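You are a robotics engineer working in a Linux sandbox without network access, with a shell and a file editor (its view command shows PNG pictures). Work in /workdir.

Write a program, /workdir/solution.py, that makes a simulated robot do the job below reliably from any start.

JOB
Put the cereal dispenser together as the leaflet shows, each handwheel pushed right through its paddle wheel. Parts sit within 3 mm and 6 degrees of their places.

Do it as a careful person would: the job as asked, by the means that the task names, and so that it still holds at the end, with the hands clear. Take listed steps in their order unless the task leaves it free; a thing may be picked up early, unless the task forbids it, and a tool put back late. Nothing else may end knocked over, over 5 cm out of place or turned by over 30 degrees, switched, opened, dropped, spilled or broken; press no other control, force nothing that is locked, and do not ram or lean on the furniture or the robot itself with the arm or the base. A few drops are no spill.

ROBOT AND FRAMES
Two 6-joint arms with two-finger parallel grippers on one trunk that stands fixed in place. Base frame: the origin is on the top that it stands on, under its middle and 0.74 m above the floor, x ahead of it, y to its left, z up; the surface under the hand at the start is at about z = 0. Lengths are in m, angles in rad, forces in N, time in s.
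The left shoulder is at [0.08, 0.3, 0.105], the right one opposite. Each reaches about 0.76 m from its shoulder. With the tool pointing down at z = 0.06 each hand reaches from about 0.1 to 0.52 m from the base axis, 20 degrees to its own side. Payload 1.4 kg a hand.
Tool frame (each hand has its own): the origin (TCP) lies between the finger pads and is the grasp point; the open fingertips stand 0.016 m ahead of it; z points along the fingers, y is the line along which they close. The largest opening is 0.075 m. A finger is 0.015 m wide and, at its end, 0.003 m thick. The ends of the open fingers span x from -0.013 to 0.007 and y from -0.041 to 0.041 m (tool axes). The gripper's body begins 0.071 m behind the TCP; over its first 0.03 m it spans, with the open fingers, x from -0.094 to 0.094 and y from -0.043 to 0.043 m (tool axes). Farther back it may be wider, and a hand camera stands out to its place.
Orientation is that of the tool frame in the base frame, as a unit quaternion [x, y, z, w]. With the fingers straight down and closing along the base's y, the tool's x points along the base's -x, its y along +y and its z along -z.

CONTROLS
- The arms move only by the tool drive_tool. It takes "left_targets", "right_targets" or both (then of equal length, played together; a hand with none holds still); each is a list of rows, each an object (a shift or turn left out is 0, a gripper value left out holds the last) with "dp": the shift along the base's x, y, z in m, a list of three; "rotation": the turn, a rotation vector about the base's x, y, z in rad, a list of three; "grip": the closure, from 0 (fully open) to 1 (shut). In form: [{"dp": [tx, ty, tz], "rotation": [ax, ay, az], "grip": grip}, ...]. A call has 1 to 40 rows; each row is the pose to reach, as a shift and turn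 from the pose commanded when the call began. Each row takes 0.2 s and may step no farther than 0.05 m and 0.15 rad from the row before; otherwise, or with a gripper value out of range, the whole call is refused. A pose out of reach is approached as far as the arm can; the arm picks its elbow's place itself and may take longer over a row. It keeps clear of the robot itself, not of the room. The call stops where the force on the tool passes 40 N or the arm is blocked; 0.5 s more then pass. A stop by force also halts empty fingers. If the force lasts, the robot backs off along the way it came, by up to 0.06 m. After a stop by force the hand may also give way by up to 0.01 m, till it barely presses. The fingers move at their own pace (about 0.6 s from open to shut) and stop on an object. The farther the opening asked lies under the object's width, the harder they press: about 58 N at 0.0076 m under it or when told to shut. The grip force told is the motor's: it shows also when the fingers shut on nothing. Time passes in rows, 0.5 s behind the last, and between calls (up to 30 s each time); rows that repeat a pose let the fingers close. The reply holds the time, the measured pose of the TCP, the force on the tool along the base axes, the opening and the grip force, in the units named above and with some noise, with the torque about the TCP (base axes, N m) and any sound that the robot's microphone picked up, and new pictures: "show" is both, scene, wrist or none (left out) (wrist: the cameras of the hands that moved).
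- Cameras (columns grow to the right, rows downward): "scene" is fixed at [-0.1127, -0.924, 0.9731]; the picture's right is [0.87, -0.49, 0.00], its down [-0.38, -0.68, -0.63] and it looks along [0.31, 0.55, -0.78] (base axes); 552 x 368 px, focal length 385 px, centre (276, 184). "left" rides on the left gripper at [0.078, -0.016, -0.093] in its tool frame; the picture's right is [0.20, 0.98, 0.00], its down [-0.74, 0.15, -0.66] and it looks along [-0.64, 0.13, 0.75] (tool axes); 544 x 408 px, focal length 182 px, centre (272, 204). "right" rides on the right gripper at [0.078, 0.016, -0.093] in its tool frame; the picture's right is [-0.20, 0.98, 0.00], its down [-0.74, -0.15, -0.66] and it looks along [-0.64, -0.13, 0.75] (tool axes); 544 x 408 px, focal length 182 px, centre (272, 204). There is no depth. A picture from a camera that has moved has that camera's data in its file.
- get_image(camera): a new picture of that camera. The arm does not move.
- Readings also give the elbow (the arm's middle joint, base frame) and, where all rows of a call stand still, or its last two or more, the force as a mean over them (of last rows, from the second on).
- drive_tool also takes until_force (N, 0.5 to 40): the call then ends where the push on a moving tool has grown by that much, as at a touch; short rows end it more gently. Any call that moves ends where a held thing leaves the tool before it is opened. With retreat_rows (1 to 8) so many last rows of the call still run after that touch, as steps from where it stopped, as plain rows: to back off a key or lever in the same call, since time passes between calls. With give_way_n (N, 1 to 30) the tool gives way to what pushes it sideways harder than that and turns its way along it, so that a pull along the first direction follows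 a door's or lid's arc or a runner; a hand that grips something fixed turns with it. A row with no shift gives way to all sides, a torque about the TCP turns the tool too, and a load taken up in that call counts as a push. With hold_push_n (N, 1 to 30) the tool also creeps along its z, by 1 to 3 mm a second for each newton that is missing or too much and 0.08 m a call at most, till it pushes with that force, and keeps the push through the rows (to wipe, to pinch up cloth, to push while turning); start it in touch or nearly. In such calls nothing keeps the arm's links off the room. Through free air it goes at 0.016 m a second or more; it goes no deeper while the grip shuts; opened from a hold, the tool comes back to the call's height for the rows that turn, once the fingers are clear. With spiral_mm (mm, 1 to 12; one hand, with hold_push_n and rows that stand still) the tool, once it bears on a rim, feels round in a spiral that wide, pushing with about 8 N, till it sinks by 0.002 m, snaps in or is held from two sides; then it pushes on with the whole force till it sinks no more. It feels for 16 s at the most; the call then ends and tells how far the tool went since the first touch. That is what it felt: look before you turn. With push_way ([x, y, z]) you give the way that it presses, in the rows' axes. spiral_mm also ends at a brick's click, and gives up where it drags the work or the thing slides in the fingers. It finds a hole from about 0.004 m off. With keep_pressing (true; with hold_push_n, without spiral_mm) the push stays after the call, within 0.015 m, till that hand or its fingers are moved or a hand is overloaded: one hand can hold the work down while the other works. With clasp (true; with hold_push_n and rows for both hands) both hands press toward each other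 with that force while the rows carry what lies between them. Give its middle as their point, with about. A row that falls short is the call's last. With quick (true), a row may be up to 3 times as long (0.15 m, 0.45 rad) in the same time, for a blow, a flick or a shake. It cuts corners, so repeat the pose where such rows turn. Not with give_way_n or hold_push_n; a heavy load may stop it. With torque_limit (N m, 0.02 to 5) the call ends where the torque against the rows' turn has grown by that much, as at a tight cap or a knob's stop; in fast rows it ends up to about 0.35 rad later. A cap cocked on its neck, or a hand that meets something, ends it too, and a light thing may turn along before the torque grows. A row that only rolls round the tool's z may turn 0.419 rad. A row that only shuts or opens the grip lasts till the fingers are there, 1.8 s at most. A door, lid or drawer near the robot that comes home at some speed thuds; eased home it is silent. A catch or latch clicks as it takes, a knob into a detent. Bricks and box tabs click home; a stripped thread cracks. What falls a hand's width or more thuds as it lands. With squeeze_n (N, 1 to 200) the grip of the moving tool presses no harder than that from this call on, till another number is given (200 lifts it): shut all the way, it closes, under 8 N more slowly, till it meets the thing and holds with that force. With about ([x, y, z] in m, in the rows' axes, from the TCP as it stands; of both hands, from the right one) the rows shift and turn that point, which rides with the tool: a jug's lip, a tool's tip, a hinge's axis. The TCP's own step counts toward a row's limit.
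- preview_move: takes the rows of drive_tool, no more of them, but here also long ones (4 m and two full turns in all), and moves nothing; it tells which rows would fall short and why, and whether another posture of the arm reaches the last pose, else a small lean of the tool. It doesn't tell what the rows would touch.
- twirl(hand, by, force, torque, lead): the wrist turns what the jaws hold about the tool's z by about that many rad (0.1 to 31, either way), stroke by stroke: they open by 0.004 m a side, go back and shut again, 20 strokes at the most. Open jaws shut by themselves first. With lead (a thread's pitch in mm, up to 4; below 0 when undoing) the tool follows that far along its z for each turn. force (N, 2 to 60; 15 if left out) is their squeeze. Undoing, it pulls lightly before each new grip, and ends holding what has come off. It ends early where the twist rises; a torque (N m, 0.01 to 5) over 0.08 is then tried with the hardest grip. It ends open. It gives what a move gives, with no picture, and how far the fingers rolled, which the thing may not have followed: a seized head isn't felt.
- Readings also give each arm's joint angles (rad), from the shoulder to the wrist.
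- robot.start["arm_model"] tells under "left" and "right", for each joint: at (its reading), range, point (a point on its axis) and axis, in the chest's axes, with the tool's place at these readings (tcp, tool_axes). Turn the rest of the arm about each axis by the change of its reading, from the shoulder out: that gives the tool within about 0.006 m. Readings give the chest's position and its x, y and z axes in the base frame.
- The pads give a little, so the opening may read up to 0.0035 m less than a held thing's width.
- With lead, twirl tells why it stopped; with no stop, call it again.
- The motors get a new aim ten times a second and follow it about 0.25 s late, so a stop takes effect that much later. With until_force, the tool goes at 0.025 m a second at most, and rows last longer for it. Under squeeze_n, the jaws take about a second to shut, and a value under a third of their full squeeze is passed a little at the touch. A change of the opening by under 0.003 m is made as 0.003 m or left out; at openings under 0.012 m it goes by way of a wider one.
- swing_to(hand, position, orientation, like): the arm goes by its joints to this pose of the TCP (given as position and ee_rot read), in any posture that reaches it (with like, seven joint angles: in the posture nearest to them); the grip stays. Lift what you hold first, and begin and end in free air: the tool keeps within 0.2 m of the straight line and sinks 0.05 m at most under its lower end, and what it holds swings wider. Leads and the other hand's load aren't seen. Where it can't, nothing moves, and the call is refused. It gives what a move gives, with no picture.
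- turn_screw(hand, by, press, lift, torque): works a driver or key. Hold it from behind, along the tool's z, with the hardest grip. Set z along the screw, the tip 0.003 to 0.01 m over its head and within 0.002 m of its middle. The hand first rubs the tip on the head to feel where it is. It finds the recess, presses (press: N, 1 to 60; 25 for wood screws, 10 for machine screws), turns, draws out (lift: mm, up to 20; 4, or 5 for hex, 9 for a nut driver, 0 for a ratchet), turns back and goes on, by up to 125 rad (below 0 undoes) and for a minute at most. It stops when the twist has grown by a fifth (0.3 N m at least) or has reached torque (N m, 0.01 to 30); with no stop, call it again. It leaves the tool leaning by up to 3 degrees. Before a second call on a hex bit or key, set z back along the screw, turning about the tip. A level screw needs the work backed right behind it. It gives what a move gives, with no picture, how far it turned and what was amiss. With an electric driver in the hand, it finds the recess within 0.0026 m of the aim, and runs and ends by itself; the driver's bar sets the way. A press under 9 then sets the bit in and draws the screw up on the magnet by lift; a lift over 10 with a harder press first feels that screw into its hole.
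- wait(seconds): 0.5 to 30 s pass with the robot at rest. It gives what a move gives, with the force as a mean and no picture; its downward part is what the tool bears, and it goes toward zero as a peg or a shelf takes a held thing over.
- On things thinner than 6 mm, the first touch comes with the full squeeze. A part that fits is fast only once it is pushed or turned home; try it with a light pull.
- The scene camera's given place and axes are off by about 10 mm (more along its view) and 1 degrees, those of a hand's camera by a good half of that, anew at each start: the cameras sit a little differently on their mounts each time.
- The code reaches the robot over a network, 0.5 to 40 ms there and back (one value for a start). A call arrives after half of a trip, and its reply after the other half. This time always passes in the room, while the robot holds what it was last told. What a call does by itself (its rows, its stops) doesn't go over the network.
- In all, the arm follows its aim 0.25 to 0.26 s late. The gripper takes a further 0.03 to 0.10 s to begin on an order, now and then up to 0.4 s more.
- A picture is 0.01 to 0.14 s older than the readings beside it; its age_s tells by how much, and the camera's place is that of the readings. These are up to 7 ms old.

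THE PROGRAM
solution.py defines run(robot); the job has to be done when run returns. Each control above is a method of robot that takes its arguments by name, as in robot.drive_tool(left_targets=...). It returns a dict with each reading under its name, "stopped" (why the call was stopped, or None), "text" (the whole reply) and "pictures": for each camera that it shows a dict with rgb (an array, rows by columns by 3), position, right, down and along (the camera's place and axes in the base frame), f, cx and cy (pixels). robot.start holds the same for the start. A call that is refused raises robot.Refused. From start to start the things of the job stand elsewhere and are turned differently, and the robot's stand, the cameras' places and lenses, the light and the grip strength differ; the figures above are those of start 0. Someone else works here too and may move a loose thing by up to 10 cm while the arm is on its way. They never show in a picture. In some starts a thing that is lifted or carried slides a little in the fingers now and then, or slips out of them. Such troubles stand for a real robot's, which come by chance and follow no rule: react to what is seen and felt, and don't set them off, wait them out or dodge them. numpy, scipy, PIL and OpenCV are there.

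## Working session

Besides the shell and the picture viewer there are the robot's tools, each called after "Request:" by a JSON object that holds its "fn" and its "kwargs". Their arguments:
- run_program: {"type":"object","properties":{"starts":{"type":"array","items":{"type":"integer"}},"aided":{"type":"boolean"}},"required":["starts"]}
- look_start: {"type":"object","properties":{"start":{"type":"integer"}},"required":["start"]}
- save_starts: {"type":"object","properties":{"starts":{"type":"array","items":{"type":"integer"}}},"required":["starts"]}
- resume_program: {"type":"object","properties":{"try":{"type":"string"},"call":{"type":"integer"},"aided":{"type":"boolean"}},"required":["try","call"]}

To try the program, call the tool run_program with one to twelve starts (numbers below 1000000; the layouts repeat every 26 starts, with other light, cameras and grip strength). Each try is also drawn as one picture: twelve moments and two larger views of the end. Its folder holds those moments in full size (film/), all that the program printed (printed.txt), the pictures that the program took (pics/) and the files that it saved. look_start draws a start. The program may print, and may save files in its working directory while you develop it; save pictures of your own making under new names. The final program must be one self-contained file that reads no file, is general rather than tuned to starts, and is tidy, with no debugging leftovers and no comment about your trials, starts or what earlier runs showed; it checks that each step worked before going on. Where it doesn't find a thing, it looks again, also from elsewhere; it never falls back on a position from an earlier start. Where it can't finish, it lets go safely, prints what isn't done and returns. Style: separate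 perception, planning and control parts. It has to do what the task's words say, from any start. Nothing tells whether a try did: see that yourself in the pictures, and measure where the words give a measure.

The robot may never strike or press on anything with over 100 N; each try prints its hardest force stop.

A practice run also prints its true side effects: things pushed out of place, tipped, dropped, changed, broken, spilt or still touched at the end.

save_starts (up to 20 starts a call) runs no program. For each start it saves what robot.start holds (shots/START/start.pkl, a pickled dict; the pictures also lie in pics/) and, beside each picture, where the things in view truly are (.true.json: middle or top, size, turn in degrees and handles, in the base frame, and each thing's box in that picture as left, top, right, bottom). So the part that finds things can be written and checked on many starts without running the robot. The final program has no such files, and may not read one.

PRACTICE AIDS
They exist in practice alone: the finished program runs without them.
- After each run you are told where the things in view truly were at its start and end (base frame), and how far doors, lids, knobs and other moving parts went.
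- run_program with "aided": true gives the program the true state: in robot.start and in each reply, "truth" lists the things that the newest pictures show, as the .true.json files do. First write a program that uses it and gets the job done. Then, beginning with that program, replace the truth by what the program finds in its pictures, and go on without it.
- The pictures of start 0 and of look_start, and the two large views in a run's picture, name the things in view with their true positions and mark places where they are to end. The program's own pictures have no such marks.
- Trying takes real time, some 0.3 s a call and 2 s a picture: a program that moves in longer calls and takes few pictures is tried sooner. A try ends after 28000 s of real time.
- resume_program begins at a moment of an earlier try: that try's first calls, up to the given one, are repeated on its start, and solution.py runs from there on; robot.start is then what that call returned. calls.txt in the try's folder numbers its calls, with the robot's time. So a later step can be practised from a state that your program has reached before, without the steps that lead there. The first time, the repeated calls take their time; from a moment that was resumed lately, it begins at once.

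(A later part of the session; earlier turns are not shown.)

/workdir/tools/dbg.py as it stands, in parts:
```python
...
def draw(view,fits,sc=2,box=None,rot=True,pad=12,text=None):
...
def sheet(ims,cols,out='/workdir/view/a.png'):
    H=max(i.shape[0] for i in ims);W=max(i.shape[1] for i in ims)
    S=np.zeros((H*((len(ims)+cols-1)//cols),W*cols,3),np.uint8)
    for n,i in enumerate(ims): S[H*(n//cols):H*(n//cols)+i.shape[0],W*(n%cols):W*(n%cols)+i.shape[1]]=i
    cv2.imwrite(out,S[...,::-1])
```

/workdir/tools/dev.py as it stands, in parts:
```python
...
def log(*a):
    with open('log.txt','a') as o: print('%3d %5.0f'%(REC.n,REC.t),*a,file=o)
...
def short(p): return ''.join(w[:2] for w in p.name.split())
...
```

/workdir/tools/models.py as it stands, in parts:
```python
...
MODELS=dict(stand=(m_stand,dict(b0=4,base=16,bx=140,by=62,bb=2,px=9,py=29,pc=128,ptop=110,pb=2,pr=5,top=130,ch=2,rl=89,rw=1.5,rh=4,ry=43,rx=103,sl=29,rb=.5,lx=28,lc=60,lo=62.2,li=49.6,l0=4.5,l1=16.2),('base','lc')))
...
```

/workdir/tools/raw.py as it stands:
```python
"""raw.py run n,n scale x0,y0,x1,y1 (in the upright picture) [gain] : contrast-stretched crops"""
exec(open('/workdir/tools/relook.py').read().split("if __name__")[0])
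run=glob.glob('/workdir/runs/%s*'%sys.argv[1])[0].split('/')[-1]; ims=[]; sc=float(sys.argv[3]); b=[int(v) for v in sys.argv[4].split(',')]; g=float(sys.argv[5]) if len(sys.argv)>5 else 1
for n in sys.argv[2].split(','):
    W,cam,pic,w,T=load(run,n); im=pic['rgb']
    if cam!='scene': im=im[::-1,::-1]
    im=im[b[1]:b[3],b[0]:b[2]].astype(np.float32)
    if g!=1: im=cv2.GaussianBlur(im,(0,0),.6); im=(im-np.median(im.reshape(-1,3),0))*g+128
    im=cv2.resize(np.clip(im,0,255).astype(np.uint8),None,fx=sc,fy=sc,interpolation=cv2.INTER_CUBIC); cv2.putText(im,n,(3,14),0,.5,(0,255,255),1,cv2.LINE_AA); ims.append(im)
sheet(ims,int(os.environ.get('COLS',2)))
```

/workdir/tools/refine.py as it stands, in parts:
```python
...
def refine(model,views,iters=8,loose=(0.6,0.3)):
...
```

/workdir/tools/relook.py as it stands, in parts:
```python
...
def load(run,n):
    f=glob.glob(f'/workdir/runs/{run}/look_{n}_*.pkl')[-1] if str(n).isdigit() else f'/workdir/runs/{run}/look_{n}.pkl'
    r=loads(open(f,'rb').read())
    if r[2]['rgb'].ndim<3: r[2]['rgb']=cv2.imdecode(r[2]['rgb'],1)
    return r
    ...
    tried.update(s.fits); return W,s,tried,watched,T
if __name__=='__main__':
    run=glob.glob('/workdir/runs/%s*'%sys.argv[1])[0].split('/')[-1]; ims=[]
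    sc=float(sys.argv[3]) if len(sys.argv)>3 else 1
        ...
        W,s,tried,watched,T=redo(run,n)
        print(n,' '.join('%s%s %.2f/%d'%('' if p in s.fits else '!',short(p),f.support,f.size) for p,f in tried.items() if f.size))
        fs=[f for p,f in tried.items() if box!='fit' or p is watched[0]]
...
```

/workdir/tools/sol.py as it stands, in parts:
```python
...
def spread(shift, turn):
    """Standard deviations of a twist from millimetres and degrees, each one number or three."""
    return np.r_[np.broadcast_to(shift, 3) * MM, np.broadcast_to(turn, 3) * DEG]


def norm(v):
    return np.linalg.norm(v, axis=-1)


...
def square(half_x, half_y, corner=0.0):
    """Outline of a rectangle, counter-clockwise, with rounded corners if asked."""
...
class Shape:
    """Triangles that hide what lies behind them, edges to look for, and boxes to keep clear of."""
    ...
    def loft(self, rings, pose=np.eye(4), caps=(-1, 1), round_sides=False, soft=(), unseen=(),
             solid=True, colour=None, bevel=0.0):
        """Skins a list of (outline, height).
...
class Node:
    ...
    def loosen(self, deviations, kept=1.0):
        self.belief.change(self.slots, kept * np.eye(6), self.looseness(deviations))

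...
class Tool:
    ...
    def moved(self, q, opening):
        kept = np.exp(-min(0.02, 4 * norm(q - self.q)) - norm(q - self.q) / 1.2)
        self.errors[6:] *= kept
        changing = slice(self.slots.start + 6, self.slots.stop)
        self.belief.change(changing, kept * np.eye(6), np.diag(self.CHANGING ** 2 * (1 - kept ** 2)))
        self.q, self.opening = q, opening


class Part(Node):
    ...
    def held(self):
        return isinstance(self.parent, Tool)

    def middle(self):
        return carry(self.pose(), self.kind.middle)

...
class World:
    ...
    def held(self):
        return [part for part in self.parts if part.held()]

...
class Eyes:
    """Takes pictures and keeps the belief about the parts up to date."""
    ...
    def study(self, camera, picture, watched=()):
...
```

View /workdir/view/a.png

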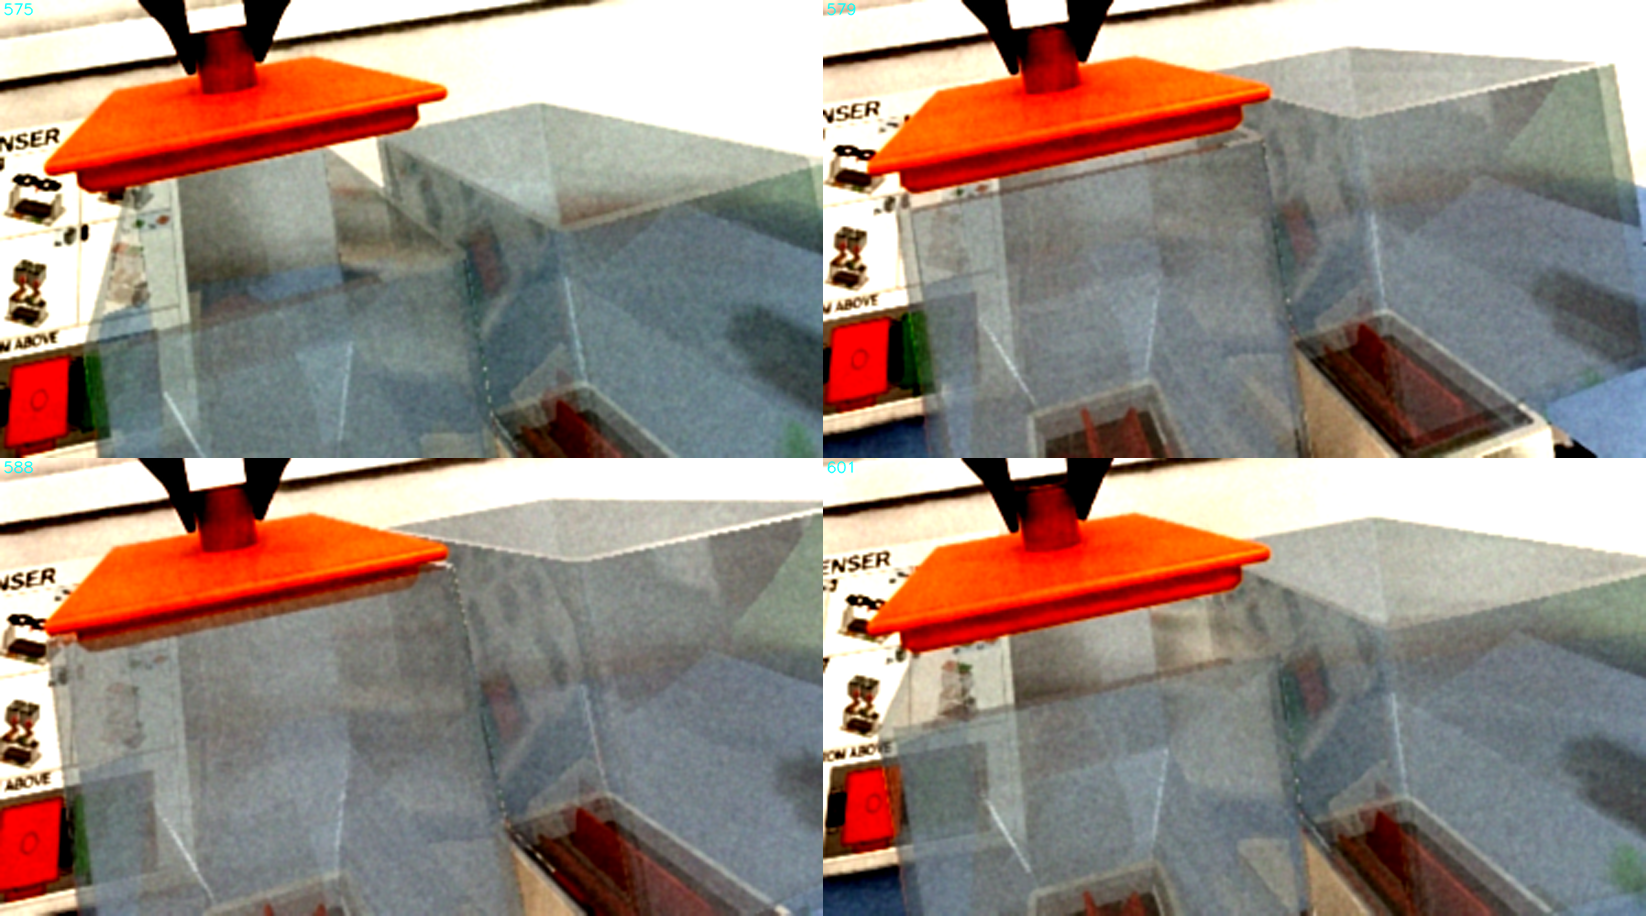

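```bash
cd /workdir; export OMP_NUM_THREADS=1 OPENBLAS_NUM_THREADS=1; cat > tools/replay.py <<'P'
"""replay.py run a b : chain the looks a..b (while one part is held) with the present code; error of held part against its support"""
exec(open('/workdir/tools/relook.py').read().split("if __name__")[0])
def looks(run):
    return sorted((int(f.split('_')[-2]),f.split('_')[-1][:-4]) for f in glob.glob(f'/workdir/runs/{run}/look_*.pkl'))
def rel_err(W,held,sup,T):
    a=[t for t in T or [] if TN.get(t['name'])==held.name]; b=[t for t in T or [] if TN.get(t['name'])==sup.name]
    if not a or not b: return None
    ta=min(a,key=lambda t:norm(t['centre']-held.middle())); tb=min(b,key=lambda t:norm(t['centre']-sup.middle()))
    if norm(tb['centre']-sup.middle())>.05: return None
    return ((held.middle()-sup.middle())-(np.array(ta['centre'])-tb['centre']))/MM
def replay(run,a,b,show=True):
    W=None; out=[]
    for n,cam in looks(run):
        if not a<=n<=b: continue
        W2,cam,pic,watched,T=load(run,'%d_%s'%(n,cam)); idx=[W2.parts.index(p) for p in watched]
        if W is None: W=W2
        else:
            for h in SIDES: W.tools[h].moved(W2.tools[h].q,W2.tools[h].opening)
            for p in W.held():
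                if W.parts.index(p) in idx: p.loosen(spread((0.5, 0.2, 0.5), (0.3, 0.6, 0.3)))
        if not W2.held(): break
        watched=[W.parts[i] for i in idx]; held=W.held()[0]
        if len(watched)>1: sup=watched[1]; watched=PICK(watched)
        else: sup=None
        s=Eyes(None,W).study(cam,pic,watched)
        if sup is not None:
            e=rel_err(W,held,sup,T); out.append((n,e))
            if show: print(n,'err',None if e is None else e.round(1),' '.join('%s %.2f/%d'%(short(p),f.support,f.size) for p,f in s.fits.items()))
    return out
PICK=lambda w:w
def spans(run,word):
    out=[];a=None
    for l in open(f'/workdir/runs/{run}/log.txt'):
        w=l.split()
        if len(w)<3: continue
        if w[2] in('MOVE','DONE','TROUBLE') and a is not None and w[2]!='MOVE': out.append((a,int(w[0]))); a=None
        if w[2]=='MOVE': want=word in l and ' seat ' in l
        if w[2]=='grip' and w[3]=='0' and want: a=int(w[0]); want=False
    return out
if __name__=='__main__':
    exec(os.environ.get('PRE',''))
    if sys.argv[2].isdigit(): replay(glob.glob('/workdir/runs/%s'%sys.argv[1])[0].split('/')[-1],int(sys.argv[2]),int(sys.argv[3]))
    else:
        for run in sorted(glob.glob('/workdir/runs/%s'%sys.argv[1])):
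            run=run.split('/')[-1]
            for a,b in spans(run,sys.argv[2]):
                r=replay(run,a,b,False); print(run,a,' '.join('-' if e is None else '%.1f/%.0f'%(norm(e[:2]),e[2]) for n,e in r[:14]))
P
python3 tools/replay.py '027_*' lid
```

```text
027_start0 474 2.5/-0 3.7/-0 2.6/-0 1.5/-0
027_start0 499 2.3/-1 1.5/-0 1.3/-1 1.1/-0
027_start0 535 4.7/4 5.5/4 4.5/3 5.2/3 5.6/3
027_start0 615 8.1/-5 7.4/-4 7.4/-3 7.1/-5 6.7/-4 1.4/-4 1.8/1 2.1/1 2.0/1
027_start0 685 3.0/-0 1.6/-0 2.7/-0 2.6/-1 2.7/-1
027_start0 739 11.9/-6 13.3/-6 14.1/-7 12.3/-6 11.0/-6
027_start14 445 3.0/-0 1.4/-0 0.5/1 1.3/1 1.9/0 1.2/0
027_start14 471 6.4/-1 1.4/-1 2.0/-0 1.5/-1 2.5/-1 2.3/-1 0.6/-1
027_start20 528 1.7/0 3.1/-1 2.1/-4 3.7/-5 1.0/-19 4.1/-23
027_start5 568 3.8/-1 3.5/0 4.7/2 4.1/3 4.3/2 0.8/1 1.9/1 1.4/-3 0.7/-3 3.1/-4 5.1/-4 6.1/-4
027_start7 504 3.8/-4 2.9/0 2.7/-4 1.3/2 1.2/1 0.5/-6
027_start7 573 2.0/-1 3.6/0 1.8/-3 2.9/-2 2.5/-1 2.8/-2
027_start7 638 8.3/-15 8.0/-15 7.4/-15 7.2/-16 8.0/-15 14.6/-17
027_start7 672 10.3/-12 10.4/-13 10.6/-13 10.1/-12
027_start7 699 16.2/-20 16.4/-20 17.7/-19 18.4/-20
```

```bash
cd /workdir; export OMP_NUM_THREADS=1 OPENBLAS_NUM_THREADS=1; cat > /tmp/v1.py <<'P'
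STRAYS['seated']=[]
P
PRE="exec(open('/tmp/v1.py').read())" python3 tools/replay.py '027_*' lid; PRE="exec(open('/tmp/v1.py').read())" python3 tools/replay.py 027_start5 568 609
```

```text
027_start0 474 2.5/-0 3.7/-0 2.6/-0 1.5/-0
027_start0 499 2.3/-1 1.5/-0 1.3/-1 1.1/-0
027_start0 535 4.7/4 5.5/4 4.5/3 5.2/3 5.6/3
027_start0 615 8.1/-5 7.4/-4 7.4/-3 8.2/-5 8.7/-5 8.0/-3 8.8/-4 9.1/-4 8.5/-4
027_start0 685 3.1/-3 1.4/-3 1.8/-3 1.9/-4 1.9/-4
027_start0 739 11.9/-6 13.3/-6 14.1/-7 12.3/-6 11.0/-6
027_start14 445 3.0/-0 1.4/-0 0.5/1 1.3/1 1.9/0 0.3/0
027_start14 471 6.4/-1 1.4/-1 2.0/-0 1.5/-1 2.5/-1 2.3/-1 0.6/-1
027_start20 528 1.7/0 3.1/-1 2.0/0 1.9/-0 1.3/-0 1.7/-1
027_start5 568 3.8/-1 3.5/0 2.3/1 2.4/1 2.6/1 1.1/1 2.4/2 1.7/1 2.5/1 1.6/-0 3.3/-0 3.9/-1
027_start7 504 3.8/1 1.9/-1 1.3/-4 1.0/-0 1.7/-3 1.0/-1
027_start7 573 2.0/-1 2.8/-0 0.9/-0 1.8/-1 1.4/-0 1.6/-0
027_start7 638 15.6/-16 15.6/-17 14.8/-17 14.7/-17 15.5/-17 15.6/-17
027_start7 672 10.3/-12 10.4/-13 10.6/-13 10.1/-12
027_start7 699 16.2/-20 16.2/-20 17.2/-19 17.5/-20
573 err [ 3.8  0.5 -1. ] orli 0.48/268 ho 0.47/267
575 err [3.3 1.  0.5] ho 0.46/359 orli 0.50/267
579 err [-1.7  1.6  0.9] ch 0.48/39 ho 0.43/398 orli 0.50/267 ho 0.36/202
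583 err [-1.6  1.8  1.2] ch 0.34/30 ho 0.48/374 orli 0.50/267 ho 0.33/217
586 err [-2.3  1.2  0.7] ch 0.36/38 ho 0.49/379 orli 0.51/267 ho 0.35/218
588 err [0.1 1.1 0.8] ch 0.41/30 ho 0.53/388 orli 0.42/215 ho 0.44/233
592 err [-1.8  1.6  1.5] ch 0.34/42 ho 0.44/378 orli 0.53/266 ho 0.31/216
594 err [-0.7  1.5  0.8] ch 0.43/23 ho 0.50/392 orli 0.52/266 ho 0.39/224
598 err [-1.5  2.   1. ] ch 0.44/35 ho 0.42/385 orli 0.53/265 ho 0.32/211
601 err [ 1.2  1.1 -0.5] ch 0.43/14 ho 0.48/348 orli 0.51/265 ho 0.31/225
605 err [ 3.1  1.1 -0.5] ho 0.45/345 orli 0.52/265
609 err [ 3.9  0.1 -0.8] ho 0.47/351 orli 0.50/265
```

```bash
cd /workdir; export OMP_NUM_THREADS=1 OPENBLAS_NUM_THREADS=1; python3 - <<'P'
s=open('tools/replay.py').read()
s=s.replace("        if sup is not None:\n","""        if str(n) in os.environ.get('DRAW','').split(','):
            g=float(os.environ.get('GAIN',3)); v=copy.copy(s.view); im=cv2.GaussianBlur(v.rgb,(0,0),.6); b=[int(x) for x in os.environ.get('BOX','0,0,374,208').split(',')]
            v.rgb=np.clip((im-np.median(im[b[1]:b[3],b[0]:b[2]].reshape(-1,3),0))*g+128,0,255); IMS.append(draw(v,list(s.fits.values()),float(os.environ.get('SC',2.2)),b,text=str(n))); sheet(IMS,2)
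        if sup is not None:\n""").replace("PICK=lambda w:w","PICK=lambda w:w; IMS=[]")
open('tools/replay.py','w').write(s)
P
DRAW=579,586,601,605 PRE="exec(open('/tmp/v1.py').read())" python3 tools/replay.py 027_start5 568 605 >/dev/null; python3 -c "
import json
for t in json.load(open('shots/0/pics/'+[f for f in __import__('os').listdir('shots/0/pics') if 'scene' in f and 'true' in f][0])):
    if 'hopper' in t['name']: print(t)" | cut -c1-300
```

```text
Traceback (most recent call last):
  File "/workdir/tools/replay.py", line 45, in <module>
    if sys.argv[2].isdigit(): replay(glob.glob('/workdir/runs/%s'%sys.argv[1])[0].split('/')[-1],int(sys.argv[2]),int(sys.argv[3]))
                              ~~~~~~^^^^^^^^^^^^^^^^^^^^^^^^^^^^^^^^^^^^^^^^^^^^^^^^^^^^^^^^^^^^^^^^^^^^^^^^^^^^^^^^^^^^^^^^^^^^^^^
  File "/workdir/tools/replay.py", line 14, in replay
    if not a<=n<=b: continue
           ^^^^^^^
TypeError: '<=' not supported between instances of 'int' and 'list'
Traceback (most recent call last):
  File "<string>", line 4, in <module>
    if 'hopper' in t['name']: print(t)
                   ~^^^^^^^^
TypeError: string indices must be integers, not 'str'
```

View /workdir/view/a.png

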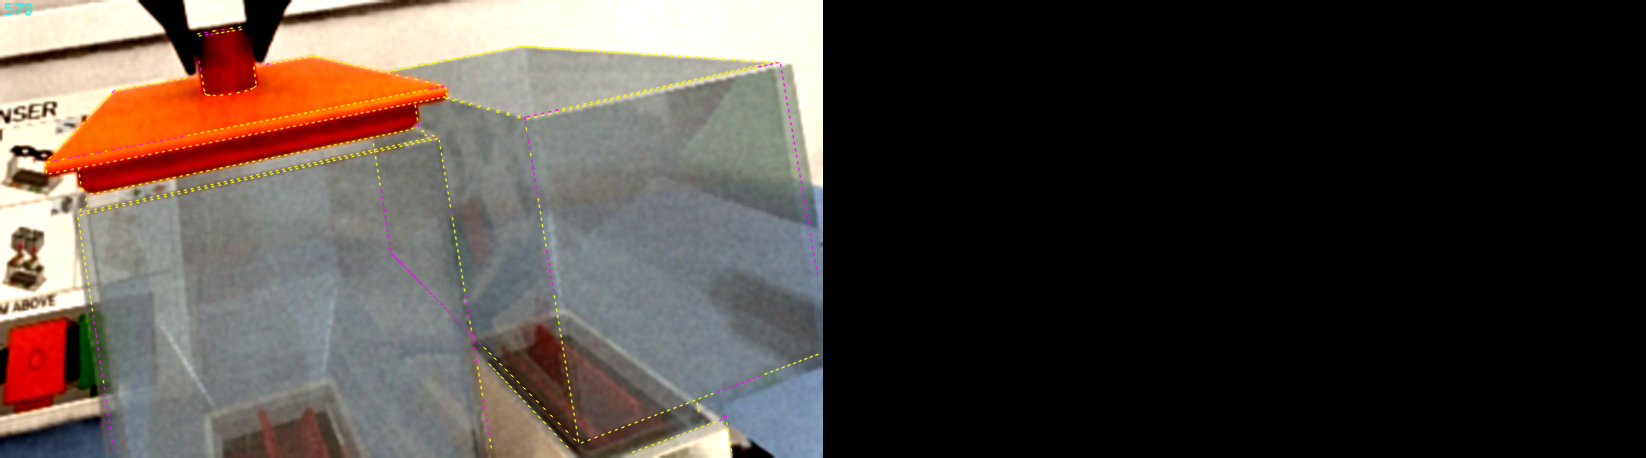

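```bash
cd /workdir; export OMP_NUM_THREADS=1 OPENBLAS_NUM_THREADS=1; sed -i 's/; b=\[int(x) for x in os.environ.get(.BOX.,.0,0,374,208.).split(.,.)\]/; bx=[int(x) for x in os.environ.get("BOX","0,0,374,208").split(",")]/; s/im\[b\[1\]:b\[3\],b\[0\]:b\[2\]\].reshape(-1,3),0))\*g+128,0,255); IMS.append(draw(v,list(s.fits.values()),float(os.environ.get(.SC.,2.2)),b,/im[bx[1]:bx[3],bx[0]:bx[2]].reshape(-1,3),0))*g+128,0,255); IMS.append(draw(v,list(s.fits.values()),float(os.environ.get("SC",2.2)),bx,/' tools/replay.py; python3 - <<'P'
exec(open('/workdir/tools/relook.py').read().split("if __name__")[0])
W,cam,pic,w,T=load('027_start5',579)
for t in T:
    if 'hopper' in t['name']: print({k:v for k,v in t.items() if k!='box'})
P
COLS=3 python3 tools/raw.py 027_start5 506,536,530,561,511,545 1 0,0,544,408 3
```

```text
{'name': 'cereal hopper', 'centre': [0.295, -0.266, 0.231], 'size': [0.095, 0.095, 0.13], 'yaw': -81.0, 'tilt': 0, 'foot_top_z': [0.166, 0.296]}
{'name': 'orange hopper lid', 'centre': [0.292, -0.266, 0.315], 'size': [0.097, 0.097, 0.032], 'yaw': -172.0, 'tilt': 1, 'foot_top_z': [0.298, 0.332]}
{'name': 'cereal hopper', 'centre': [0.315, -0.385, 0.231], 'size': [0.095, 0.095, 0.13], 'yaw': -80.0, 'tilt': 0, 'foot_top_z': [0.166, 0.296]}
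{'name': 'green hopper lid', 'centre': [0.344, -0.624, 0.016], 'size': [0.097, 0.097, 0.032], 'yaw': -104.0, 'tilt': 0, 'foot_top_z': [0.0, 0.032]}
```

View /workdir/view/a.png

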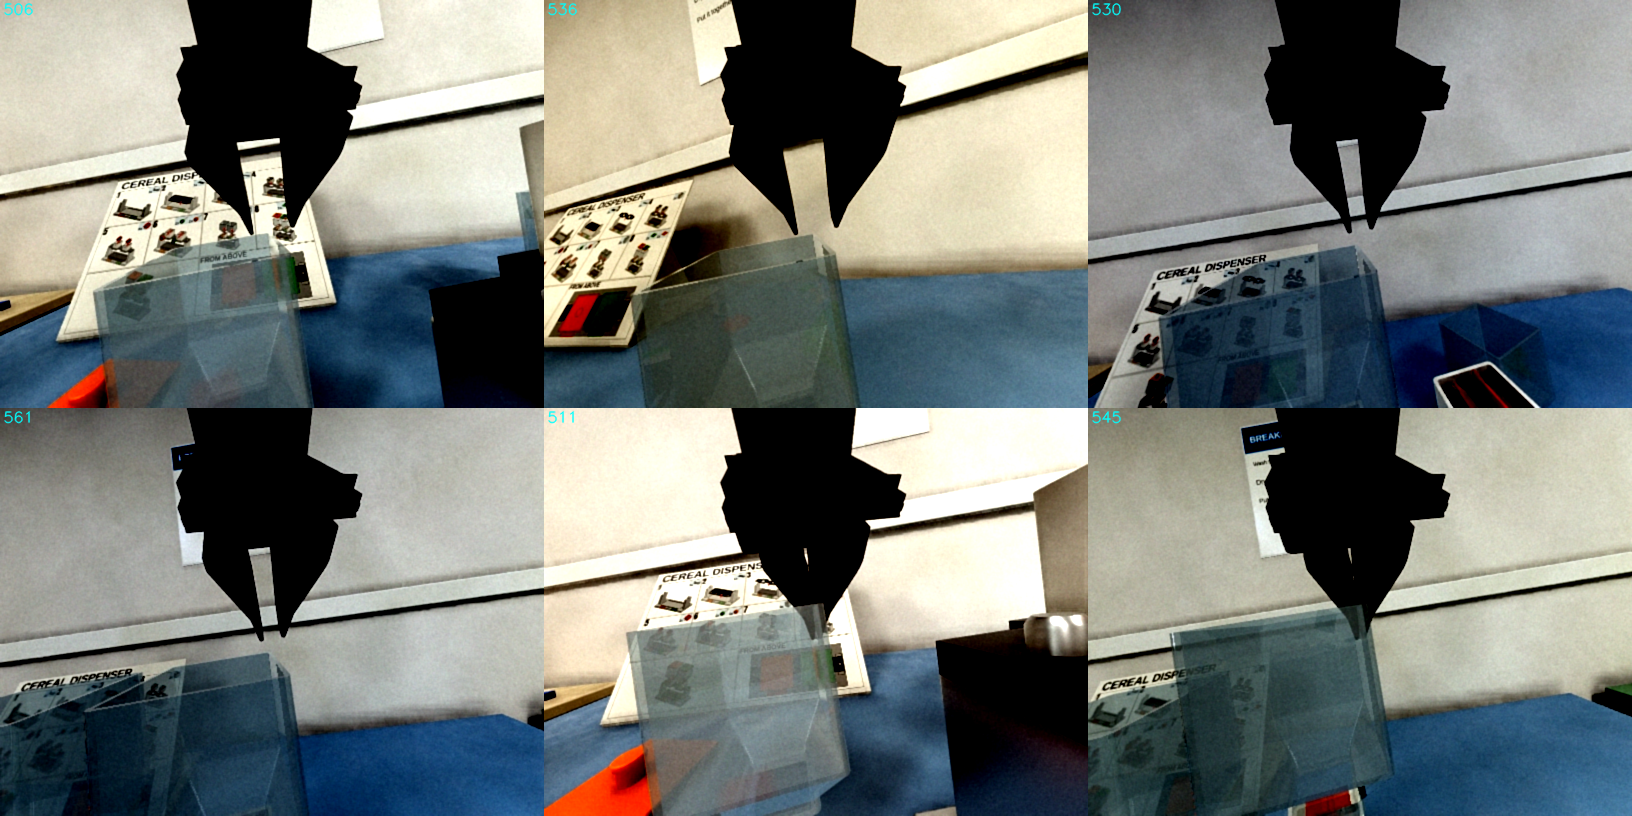

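```bash
cd /workdir; export OMP_NUM_THREADS=1 OPENBLAS_NUM_THREADS=1; cat > /tmp/z.py <<'P'
exec(open('/workdir/tools/relook.py').read().split("if __name__")[0])
ims=[]
for n,b in ((506,(80,220,320,408)),(536,(80,220,320,408)),(561,(80,220,320,408)),(545,(70,185,310,373))):
    W,cam,pic,w,T=load('027_start5',n); im=pic['rgb'][::-1,::-1][b[1]:b[3],b[0]:b[2]].astype(np.float32)
    im=cv2.GaussianBlur(im,(0,0),.5); im=(im-np.median(im.reshape(-1,3),0))*3+128
    ims.append(cv2.resize(np.clip(im,0,255).astype(np.uint8),None,fx=3.3,fy=3.3,interpolation=cv2.INTER_CUBIC))
sheet(ims,2)
P
python3 /tmp/z.py; grep -h "grip 0" -A0 runs/027_start5/log.txt | tail -4; cat tools/refine.py | head -60; grep -n hopper -A12 tools/models.py | head -40
```

```text
--
538  1097   grip 0 -> 2.5
--
568  1151   grip 0 -> 22.0
"""refine.py model run:n,n.. [run:..] : measures a part's sizes from logged looks"""
exec(open('/workdir/tools/relook.py').read().split("if __name__")[0])
exec(open('/workdir/tools/models.py').read())
def gather(name,specs,maxd=0.3):
    out=[]
    for spec in specs:
        run,ns=(spec+':').split(':')[:2]; run=glob.glob('/workdir/runs/%s*'%run)[0].split('/')[-1]
        fs=sorted(glob.glob(f'/workdir/runs/{run}/look_*t.pkl'),key=lambda f:int(f.split('look_')[1].split('_')[0]))
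        for f in fs:
            n=f.split('look_')[1][:-4]; k=int(n.split('_')[0])
            if ns and not any(int(r.split('-')[0])<=k<=int(r.split('-')[-1]) for r in ns.split(',')): continue
            W,s,tried,watched,T=redo(run,n)
            for p,fit in tried.items():
                if name in p.name and fit.size>60 and norm(carry(fit.pose,p.kind.middle))<maxd: out.append([s.view,fit.pose,s.screens(p),run[:3]+':%d'%k,p.kind.shape.colour])
    return out
def refine(model,views,iters=8,loose=(0.6,0.3)):
    make,d,fixed=MODELS[model]; d=dict(d); keys=[k for k in d if k not in fixed]; d0=dict(d)
    for it in range(iters):
        H=np.eye(len(keys))/1.5**2; g=np.array([d0[k]-d[k] for k in keys])/1.5**2; fits=[]; sh={}
        for v in views:
            if v[4] not in sh:
                s=make(d,v[4]); sh[v[4]]=s,[make({**d,k:d[k]+.01},v[4]) for k in keys]
            s,ds=sh[v[4]]; f=Fit(v[0],s,v[1],np.diag(spread(*loose)**2),v[2]); v[1]=f.pose; fits.append(f)
            c=f.contour
            if len(c.points)<10: continue
            c.search(3); w0=1.3 if it<iters//2 else .8
            m=c.merits*np.exp(-.5*(c.offsets/w0)**2); j=m.argmax(1); i=np.arange(len(j)); r=c.offsets[i,j]; w=m[i,j]*c.length
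            S=c.slopes(); J=[]; R=f.pose[:3,:3]
            L,Rn=(s.edges[c.edge,k]@R.T for k in(2,3)); both=L+Rn
            pl=unit(np.c_[c.normals,-np.sum(c.normals*c.points[:,:2],1)/c.points[:,2]])
            rd=unit(np.where(c.outline[:,None],pl,both))-both/np.maximum(1+np.sum(L*Rn,1),.3)[:,None]
            for s2 in ds:
                e=(s2.edges-s.edges)[c.edge]; mv=((1-c.share[:,None])*e[:,0]+c.share[:,None]*e[:,1])@R.T+(s2.bevels-s.bevels)[c.edge,None]*rd
                J.append(np.sum(S[:,:3]*mv,1)/.01)
            J=np.array(J).T; A=(S.T*w)@S+np.diag(1/spread(3,1)**2); B=(S.T*w)@J; X=np.linalg.solve(A,B)
            H+=(J.T*w)@J-B.T@X; g+=(J.T*w)@r-X.T@((S.T*w)@r)
        st=np.clip(np.linalg.solve(H,g),-.8,.8)
        for k,x in zip(keys,st): d[k]+=x
    sd=np.sqrt(np.diag(np.linalg.inv(H)))
    print(' '.join('%s=%.2f(%.2f)'%(k,d[k],x) for k,x in zip(keys,sd))); print([(v[3],round(float(f.support),2)) for v,f in zip(views,fits)])
    return fits
if __name__=='__main__':
    views=gather(sys.argv[1],sys.argv[2:],float(os.environ.get('MAXD',.3))); fits=refine(sys.argv[1],views)
    pick=[int(i) for i in os.environ['PICK'].split(',')] if 'PICK' in os.environ else np.argsort([-f.size for f in fits])[:4]
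    sheet([draw(views[i][0],[fits[i]],int(os.environ.get('SZ',700)),'fit',text=views[i][3]) for i in pick],int(os.environ.get('COLS',2)))
```

View /workdir/view/a.png

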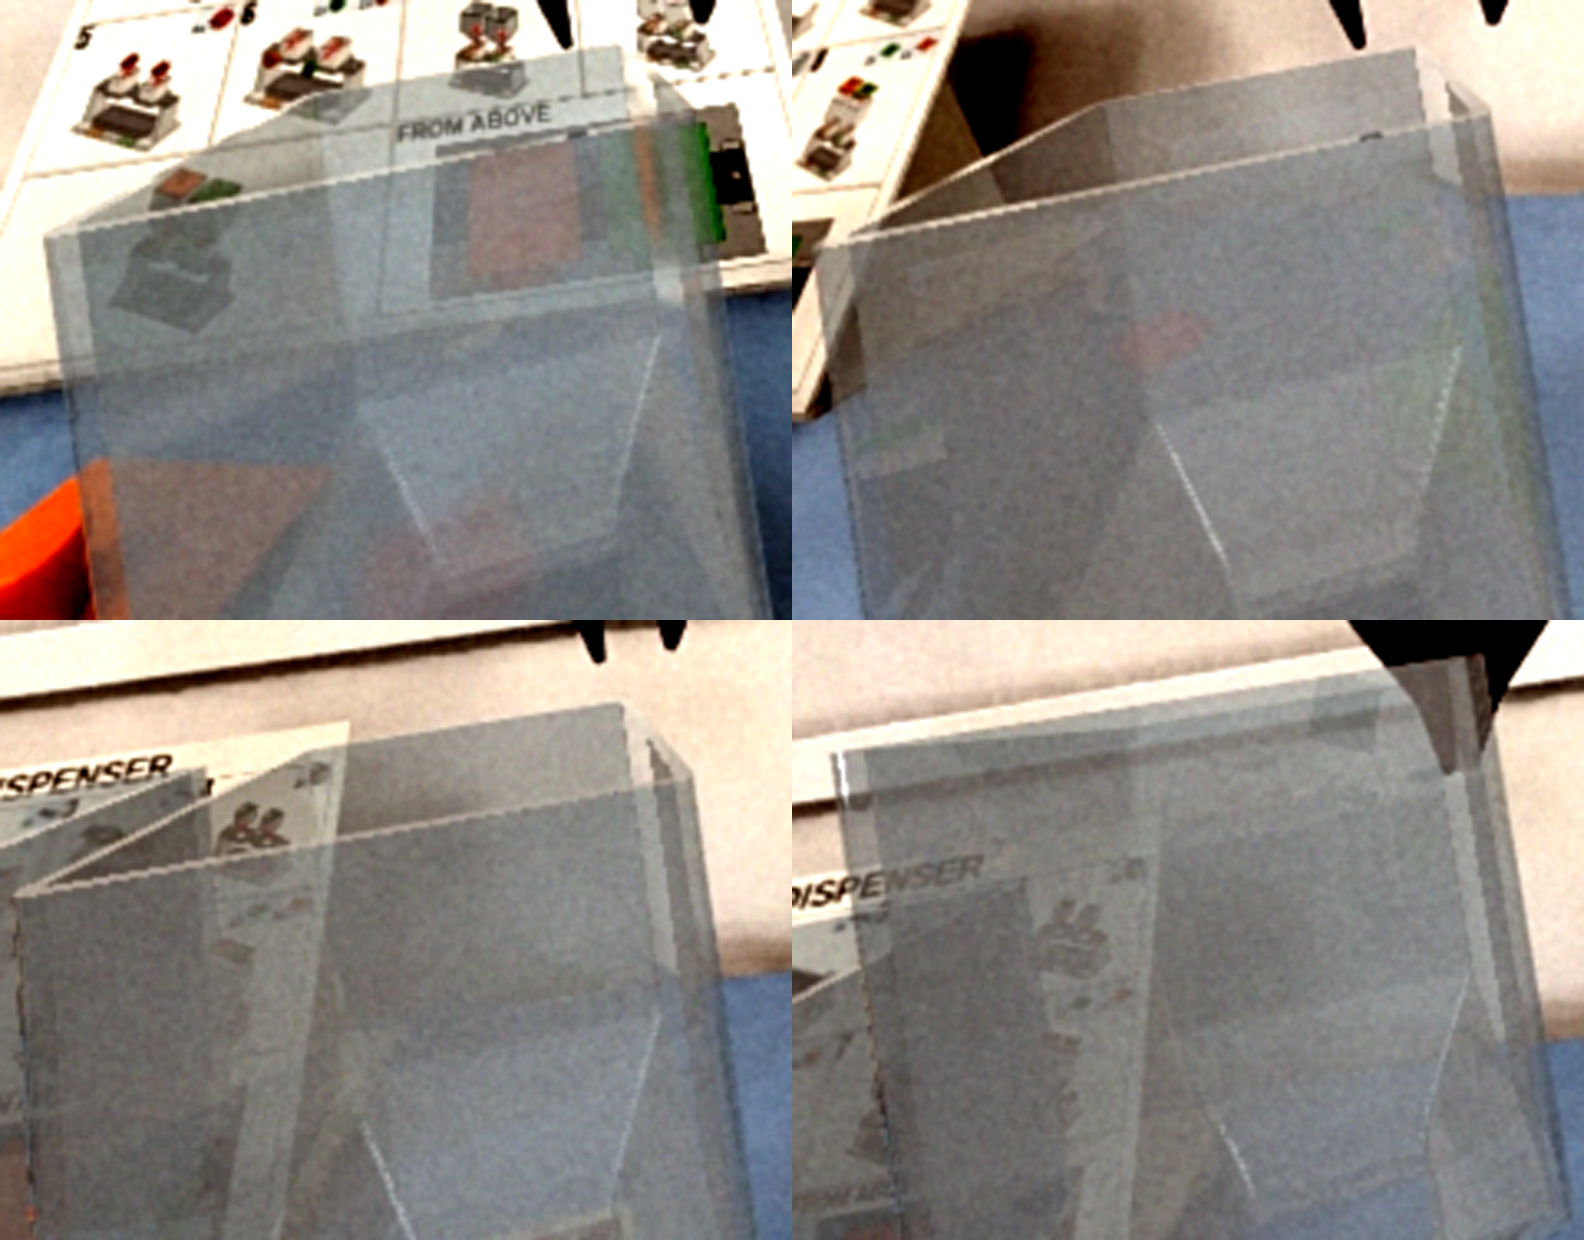

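```bash
cd /workdir; cat tools/models.py | cut -c1-220; cat src/b_shape.py
```

```text
def m_stand(d,c):
    s=Shape('steel'); b=d['base']
    s.block(d['bx'],d['by'],d['b0'],b,bevel=d['bb'])
    for side in (-1,1):
        s.block(d['px'],d['py'],b,d['ptop'],at(side*d['pc']),caps=(0,1),unseen=(0,),bevel=d['pb'])
        s.loft([(circle(d['pr'],12),d['ptop']),(circle(d['pr'],12),d['top'])],at(side*d['pc']),caps=(0,1),round_sides=True,unseen=(0,),bevel=d['ch'])
        s.block(d['rl'],d['rw'],b,b+d['rh'],at(0,side*d['ry']),caps=(0,1),bevel=d['rb'])
        s.block(d['rw'],d['sl'],b,b+d['rh'],at(side*d['rx']),caps=(0,1),bevel=d['rb'])
        s.block(d['lx'],(d['lo']-d['li'])/2,d['l0'],d['l1'],at(side*d['lc'],-(d['lo']+d['li'])/2),colour='green' if side>0 else 'orange')
    return s
MODELS=dict(stand=(m_stand,dict(b0=4,base=16,bx=140,by=62,bb=2,px=9,py=29,pc=128,ptop=110,pb=2,pr=5,top=130,ch=2,rl=89,rw=1.5,rh=4,ry=43,rx=103,sl=29,rb=.5,lx=28,lc=60,lo=62.2,li=49.6,l0=4.5,l1=16.2),('base','lc')))
def m_tray(d,c):
    s=Shape('black'); o=square(d['x'],d['y'],d['cr']); i=square(d['x']-d['t'],d['y']-d['t'],d['cr']-d['t'])
    s.loft([(o,0),(o,d['top']),(i,d['top']),(i,d['fl'])],round_sides=True,soft=(1,2),unseen=(3,),bevel=(d['b0'],d['b1'],d['b1'],0))
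    return s
MODELS['tray']=(m_tray,dict(x=100,y=40,cr=7.7,t=2.5,top=20,fl=2.5,b0=4,b1=0.5),('x','y','top','fl'))
def m_bridge(d,c):
    s=Shape('black'); w,f,h,m,e,z=d['w'],d['f'],d['h'],d['m'],d['e'],d['z']; c=d['c']; g=d['g']
    edge=[(-e,-w),(-c-g,-w),(-c-g,-f),(-c+g,-f),(-c+g,-m),(c-g,-m),(c-g,-f),(c+g,-f),(c+g,-w),(e,-w)]
    o=np.array(edge+[(-x,-y) for x,y in edge]); s.loft([(o,-z),(o,z)],solid=False)
    for facing in(-1,1):
        s.plate(c-g,m,z*facing,facing=facing)
        for side in(-1,1):
            s.plate((e-c-g)/2,w,z*facing,at(side*(e+c+g)/2),facing); s.mark(circle(d['r'],12),at(side*d['p'],0,z*facing,rot_x((1-facing)*np.pi/2)))
            for bar in(-1,1):
                s.plate(g,(f-h)/2,z*facing,at(side*c,bar*(f+h)/2),facing); s.plate((g-h)/2,h,z*facing,at(side*c+bar*(g+h)/2),facing)
    for side in(-1,1): s.loft([(square(h,h),z),(square(h,h),-z)],at(side*c),caps=(1,-1),solid=False)
    return s
MODELS['bridge']=(m_bridge,dict(w=22,f=36,g=36,h=22.2,m=18,e=140,z=6,c=60,r=5.5,p=128),('c',))
def m_wheel(d,c):
    s=Shape(c)
    s.loft([(circle(d['r']),d['a']),(circle(d['r']),d['b'])],ALONG_Y,round_sides=True,bevel=(d['ba'],d['bb']))
    s.loft([(circle(d['cr'],12),d['b']),(circle(d['cr'],12),d['c'])],ALONG_Y,caps=(0,1),round_sides=True,unseen=(0,))
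    s.loft([(circle(d['sr'],12),d['c']),(circle(d['sr'],12),d['t']),(circle(d['tr'],12),d['e'])],ALONG_Y,caps=(0,1),round_sides=True,soft=(1,2),colour='white')
    return s
MODELS['handwheel']=(m_wheel,dict(r=17.3,a=-42.5,b=-22.5,ba=1,bb=1,cr=7,c=-19.5,sr=4.1,t=37,tr=2.5,e=42.5),('e',))
def m_lid(d,c):
    s=Shape(c)
    plug=square(d['p'],d['p'],d['pc'])
    s.loft([(plug,d['z0']),(plug,d['z1'])],round_sides=True,unseen=(1,),bevel=(d['pb'],0))
    s.block(d['w'],d['w'],d['z1'],d['z2'],bevel=d['b'])
    s.loft([(circle(d['r0']),d['z2']),(circle(d['r1']),d['k1']),(circle(d['r2']),d['k2']),(circle(d['r2']),d['top'])],caps=(0,1),round_sides=True,soft=(1,2),bevel=(0,0,0,d['kb']))
    return s
MODELS['lid']=(m_lid,dict(p=43.5,pc=3,pb=0.5,z0=0,z1=7.3,w=48.3,z2=10.2,b=1.2,r0=9,r1=9.2,k1=23,r2=11,k2=27,top=32,kb=2),('z0','top'))


# ======================================================================================
# Shapes of the parts (millimetres in the calls, metres in the results)
# ======================================================================================

def square(half_x, half_y, corner=0.0):
    """Outline of a rectangle, counter-clockwise, with rounded corners if asked."""
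    points = []
    for k, (sx, sy) in enumerate(((1, 1), (-1, 1), (-1, -1), (1, -1))):
        for a in (np.linspace(0, 90, 3) + 90 * k) * DEG if corner else [0.0]:
            points.append((sx * (half_x - corner) + corner * np.cos(a),
                           sy * (half_y - corner) + corner * np.sin(a)))
    return np.array(points)


def circle(radius, sides=20):
    a = np.arange(sides) * 2 * np.pi / sides
    return radius * 1.006 * np.c_[np.cos(a), np.sin(a)]


ALONG_Y = turned(rot_x(-np.pi / 2))


class Shape:
    """Triangles that hide what lies behind them, edges to look for, and boxes to keep clear of."""

    def __init__(self, colour, clear=False):
        self.colour, self.clear = colour, clear
        self.triangles = np.zeros((0, 3, 3))
        self.edges = np.zeros((0, 4, 3))
        self.outline_only = np.zeros(0, bool)
        self.edge_colours, self.bevels = [], np.zeros(0)
        self.boxes = []

    def add_edge(self, a, b, left, right, outline_only, colour, bevel=0.0):
        self.bevels = np.append(self.bevels, bevel * MM)
        self.edges = np.concatenate([self.edges, [[a, b, left, right]]])
        self.outline_only = np.append(self.outline_only, outline_only)
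        self.edge_colours.append(colour or self.colour)

    def loft(self, rings, pose=np.eye(4), caps=(-1, 1), round_sides=False, soft=(), unseen=(),
             solid=True, colour=None, bevel=0.0):
        """Skins a list of (outline, height).

        A cap is the z direction that the end face looks along, or 0 for none. Soft rings and round
        sides show only where they are the outline; unseen rings are never looked for. The bevel is
        the radius by which the edges, or those of each ring, are rounded.
        """
        loops = [carry(pose, np.c_[o, np.full(len(o), z)] * MM) for o, z in rings]
        count, bevels = len(loops[0]), np.broadcast_to(bevel, len(rings))
        ahead = (np.arange(count) + 1) % count
        bands = [unit(np.cross(hi[ahead] - lo, hi - lo[ahead])) for lo, hi in zip(loops, loops[1:])]
        ends = [np.tile(pose[:3, 2] * cap, (count, 1)) if cap else band
                for cap, band in zip(caps, (bands[0], bands[-1]))]
        faces = []
        for lo, hi, band in zip(loops, loops[1:], bands):
            for i, j in enumerate(ahead):
                faces += [(lo[i], lo[j], hi[j]), (lo[i], hi[j], hi[i])]
                self.add_edge(lo[j], hi[j], band[i], band[j], round_sides, colour, 0.0 if round_sides else bevels[0])
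        normals = [ends[0]] + bands + [ends[1]]
        for k, loop in enumerate(loops):
            if k not in unseen:
                for i, j in enumerate(ahead):
                    self.add_edge(loop[i], loop[j], normals[k][i], normals[k + 1][i], k in soft, colour, bevels[k])
        for cap, loop in zip(caps, (loops[0], loops[-1])):
            if cap and solid:
                faces += [(loop[0], loop[i], loop[i + 1])[::cap] for i in range(1, count - 1)]
        self.triangles = np.concatenate([self.triangles, faces])

    def block(self, half_x, half_y, low, high, pose=np.eye(4), **options):
        self.loft([(square(half_x, half_y), low), (square(half_x, half_y), high)], pose, **options)

    def plate(self, half_x, half_y, z, pose=np.eye(4), facing=1):
        """A face without edges."""
        p = carry(pose, np.c_[square(half_x, half_y), np.full(4, z)] * MM)
        self.triangles = np.concatenate([self.triangles, [p[[0, 1, 2]][::facing], p[[0, 2, 3]][::facing]]])

    def mark(self, outline, pose, colour=None):
        """A line drawn on a face that looks along the pose's z."""
        loop = carry(pose, np.c_[outline, np.zeros(len(outline))] * MM)
        for a, b in zip(loop, np.roll(loop, -1, 0)):
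            self.add_edge(a, b, pose[:3, 2], pose[:3, 2], False, colour or "any")

    def keep_clear(self, half_x, half_y, low, high, x=0.0, y=0.0):
        self.boxes.append(np.array([[x, y, (low + high) / 2], [half_x, half_y, (high - low) / 2]]) * MM)

    def keep_walls_clear(self, half_x, half_y, low, high):
        for side in (-1, 1):
            self.keep_clear(half_x, 1.5, low, high, y=side * (half_y - 1.5))
            self.keep_clear(1.5, half_y, low, high, x=side * (half_x - 1.5))

    def skin(self, spacing=26 * MM):
        """Points spread over the boxes."""
        points = []
        for centre, half in self.boxes:
            lines = [np.linspace(-h, h, int(2 * h / spacing) + 2) if h > 3 * MM else [0.0] for h in half]
            points += list(centre + np.stack(np.meshgrid(*lines), -1).reshape(-1, 3))
        return np.array(points)[np.unique(np.round(np.array(points) / (9 * MM)), axis=0, return_index=True)[1]]
```

```bash
cd /workdir; export OMP_NUM_THREADS=1 OPENBLAS_NUM_THREADS=1; cat >> tools/models.py <<'P'
def m_hopper(d,c):
    s=Shape('haze',clear=True); q=lambda h:square(d[h],d[h])
    s.loft([(q('s'),0),(q('s'),d['z1']),(q('f'),d['z2']),(q('o'),d['z2']+.01),(q('o'),d['top']),(q('i'),d['top'])],caps=(0,0),unseen=(2,))
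    return s
MODELS['hopper']=(m_hopper,dict(s=24.8,z1=11.6,f=47.4,z2=39.3,o=47.5,top=130,i=45),('o','top'))
P
python3 - <<'P'
s=open('/workdir/tools/refine.py').read()
s=s.replace("f=Fit(v[0],s,v[1],np.diag(spread(*loose)**2),v[2])","f=Fit(v[0],s,v[1],np.diag(spread(*(loose if it else (2,.6)))**2),v[2])")
open('/workdir/tools/refine.py','w').write(s)
P
time MAXD=.25 python3 tools/refine.py hopper 027_start5:502-561 027_start14:380-445 027_start7:440-500 | cut -c1-1500
```

```text
s=25.62(0.05) z1=11.57(0.10) f=46.43(0.09) z2=38.94(0.06) i=44.54(0.03)
[('027:504', 0.5), ('027:506', 0.54), ('027:511', 0.49), ('027:514', 0.55), ('027:516', 0.57), ('027:521', 0.62), ('027:524', 0.61), ('027:526', 0.62), ('027:530', 0.56), ('027:532', 0.49), ('027:534', 0.56), ('027:536', 0.55), ('027:540', 0.47), ('027:543', 0.53), ('027:545', 0.42), ('027:545', 0.53), ('027:549', 0.42), ('027:549', 0.56), ('027:551', 0.24), ('027:551', 0.57), ('027:553', 0.25), ('027:553', 0.57), ('027:555', 0.26), ('027:555', 0.56), ('027:557', 0.28), ('027:557', 0.57), ('027:561', 0.49), ('027:561', 0.57), ('027:380', 0.62), ('027:383', 0.63), ('027:385', 0.66), ('027:390', 0.65), ('027:393', 0.66), ('027:398', 0.65), ('027:402', 0.65), ('027:404', 0.63), ('027:408', 0.54), ('027:410', 0.62), ('027:412', 0.48), ('027:414', 0.48), ('027:419', 0.56), ('027:422', 0.56), ('027:424', 0.51), ('027:424', 0.55), ('027:429', 0.59), ('027:429', 0.57), ('027:432', 0.56), ('027:432', 0.58), ('027:434', 0.66), ('027:434', 0.58), ('027:438', 0.55), ('027:438', 0.52), ('027:448', 0.51), ('027:450', 0.45), ('027:455', 0.54), ('027:458', 0.54), ('027:460', 0.28), ('027:460', 0.52), ('027:465', 0.4), ('027:465', 0.55), ('027:468', 0.41), ('027:468', 0.55), ('027:470', 0.4), ('027:470', 0.53), ('027:475', 0.46), ('027:475',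 0.53), ('027:479', 0.4), ('027:479', 0.52), ('027:484', 0.45), ('027:484', 0.53), ('027:488', 0.4), ('027:488', 0.53), ('027:490', 0.42), ('027:490', 0.53), ('027:494', 0.46), ('027:494', 0.44)]
real	0m28.690s
user	0m27.352s
sys	0m1.330s
```

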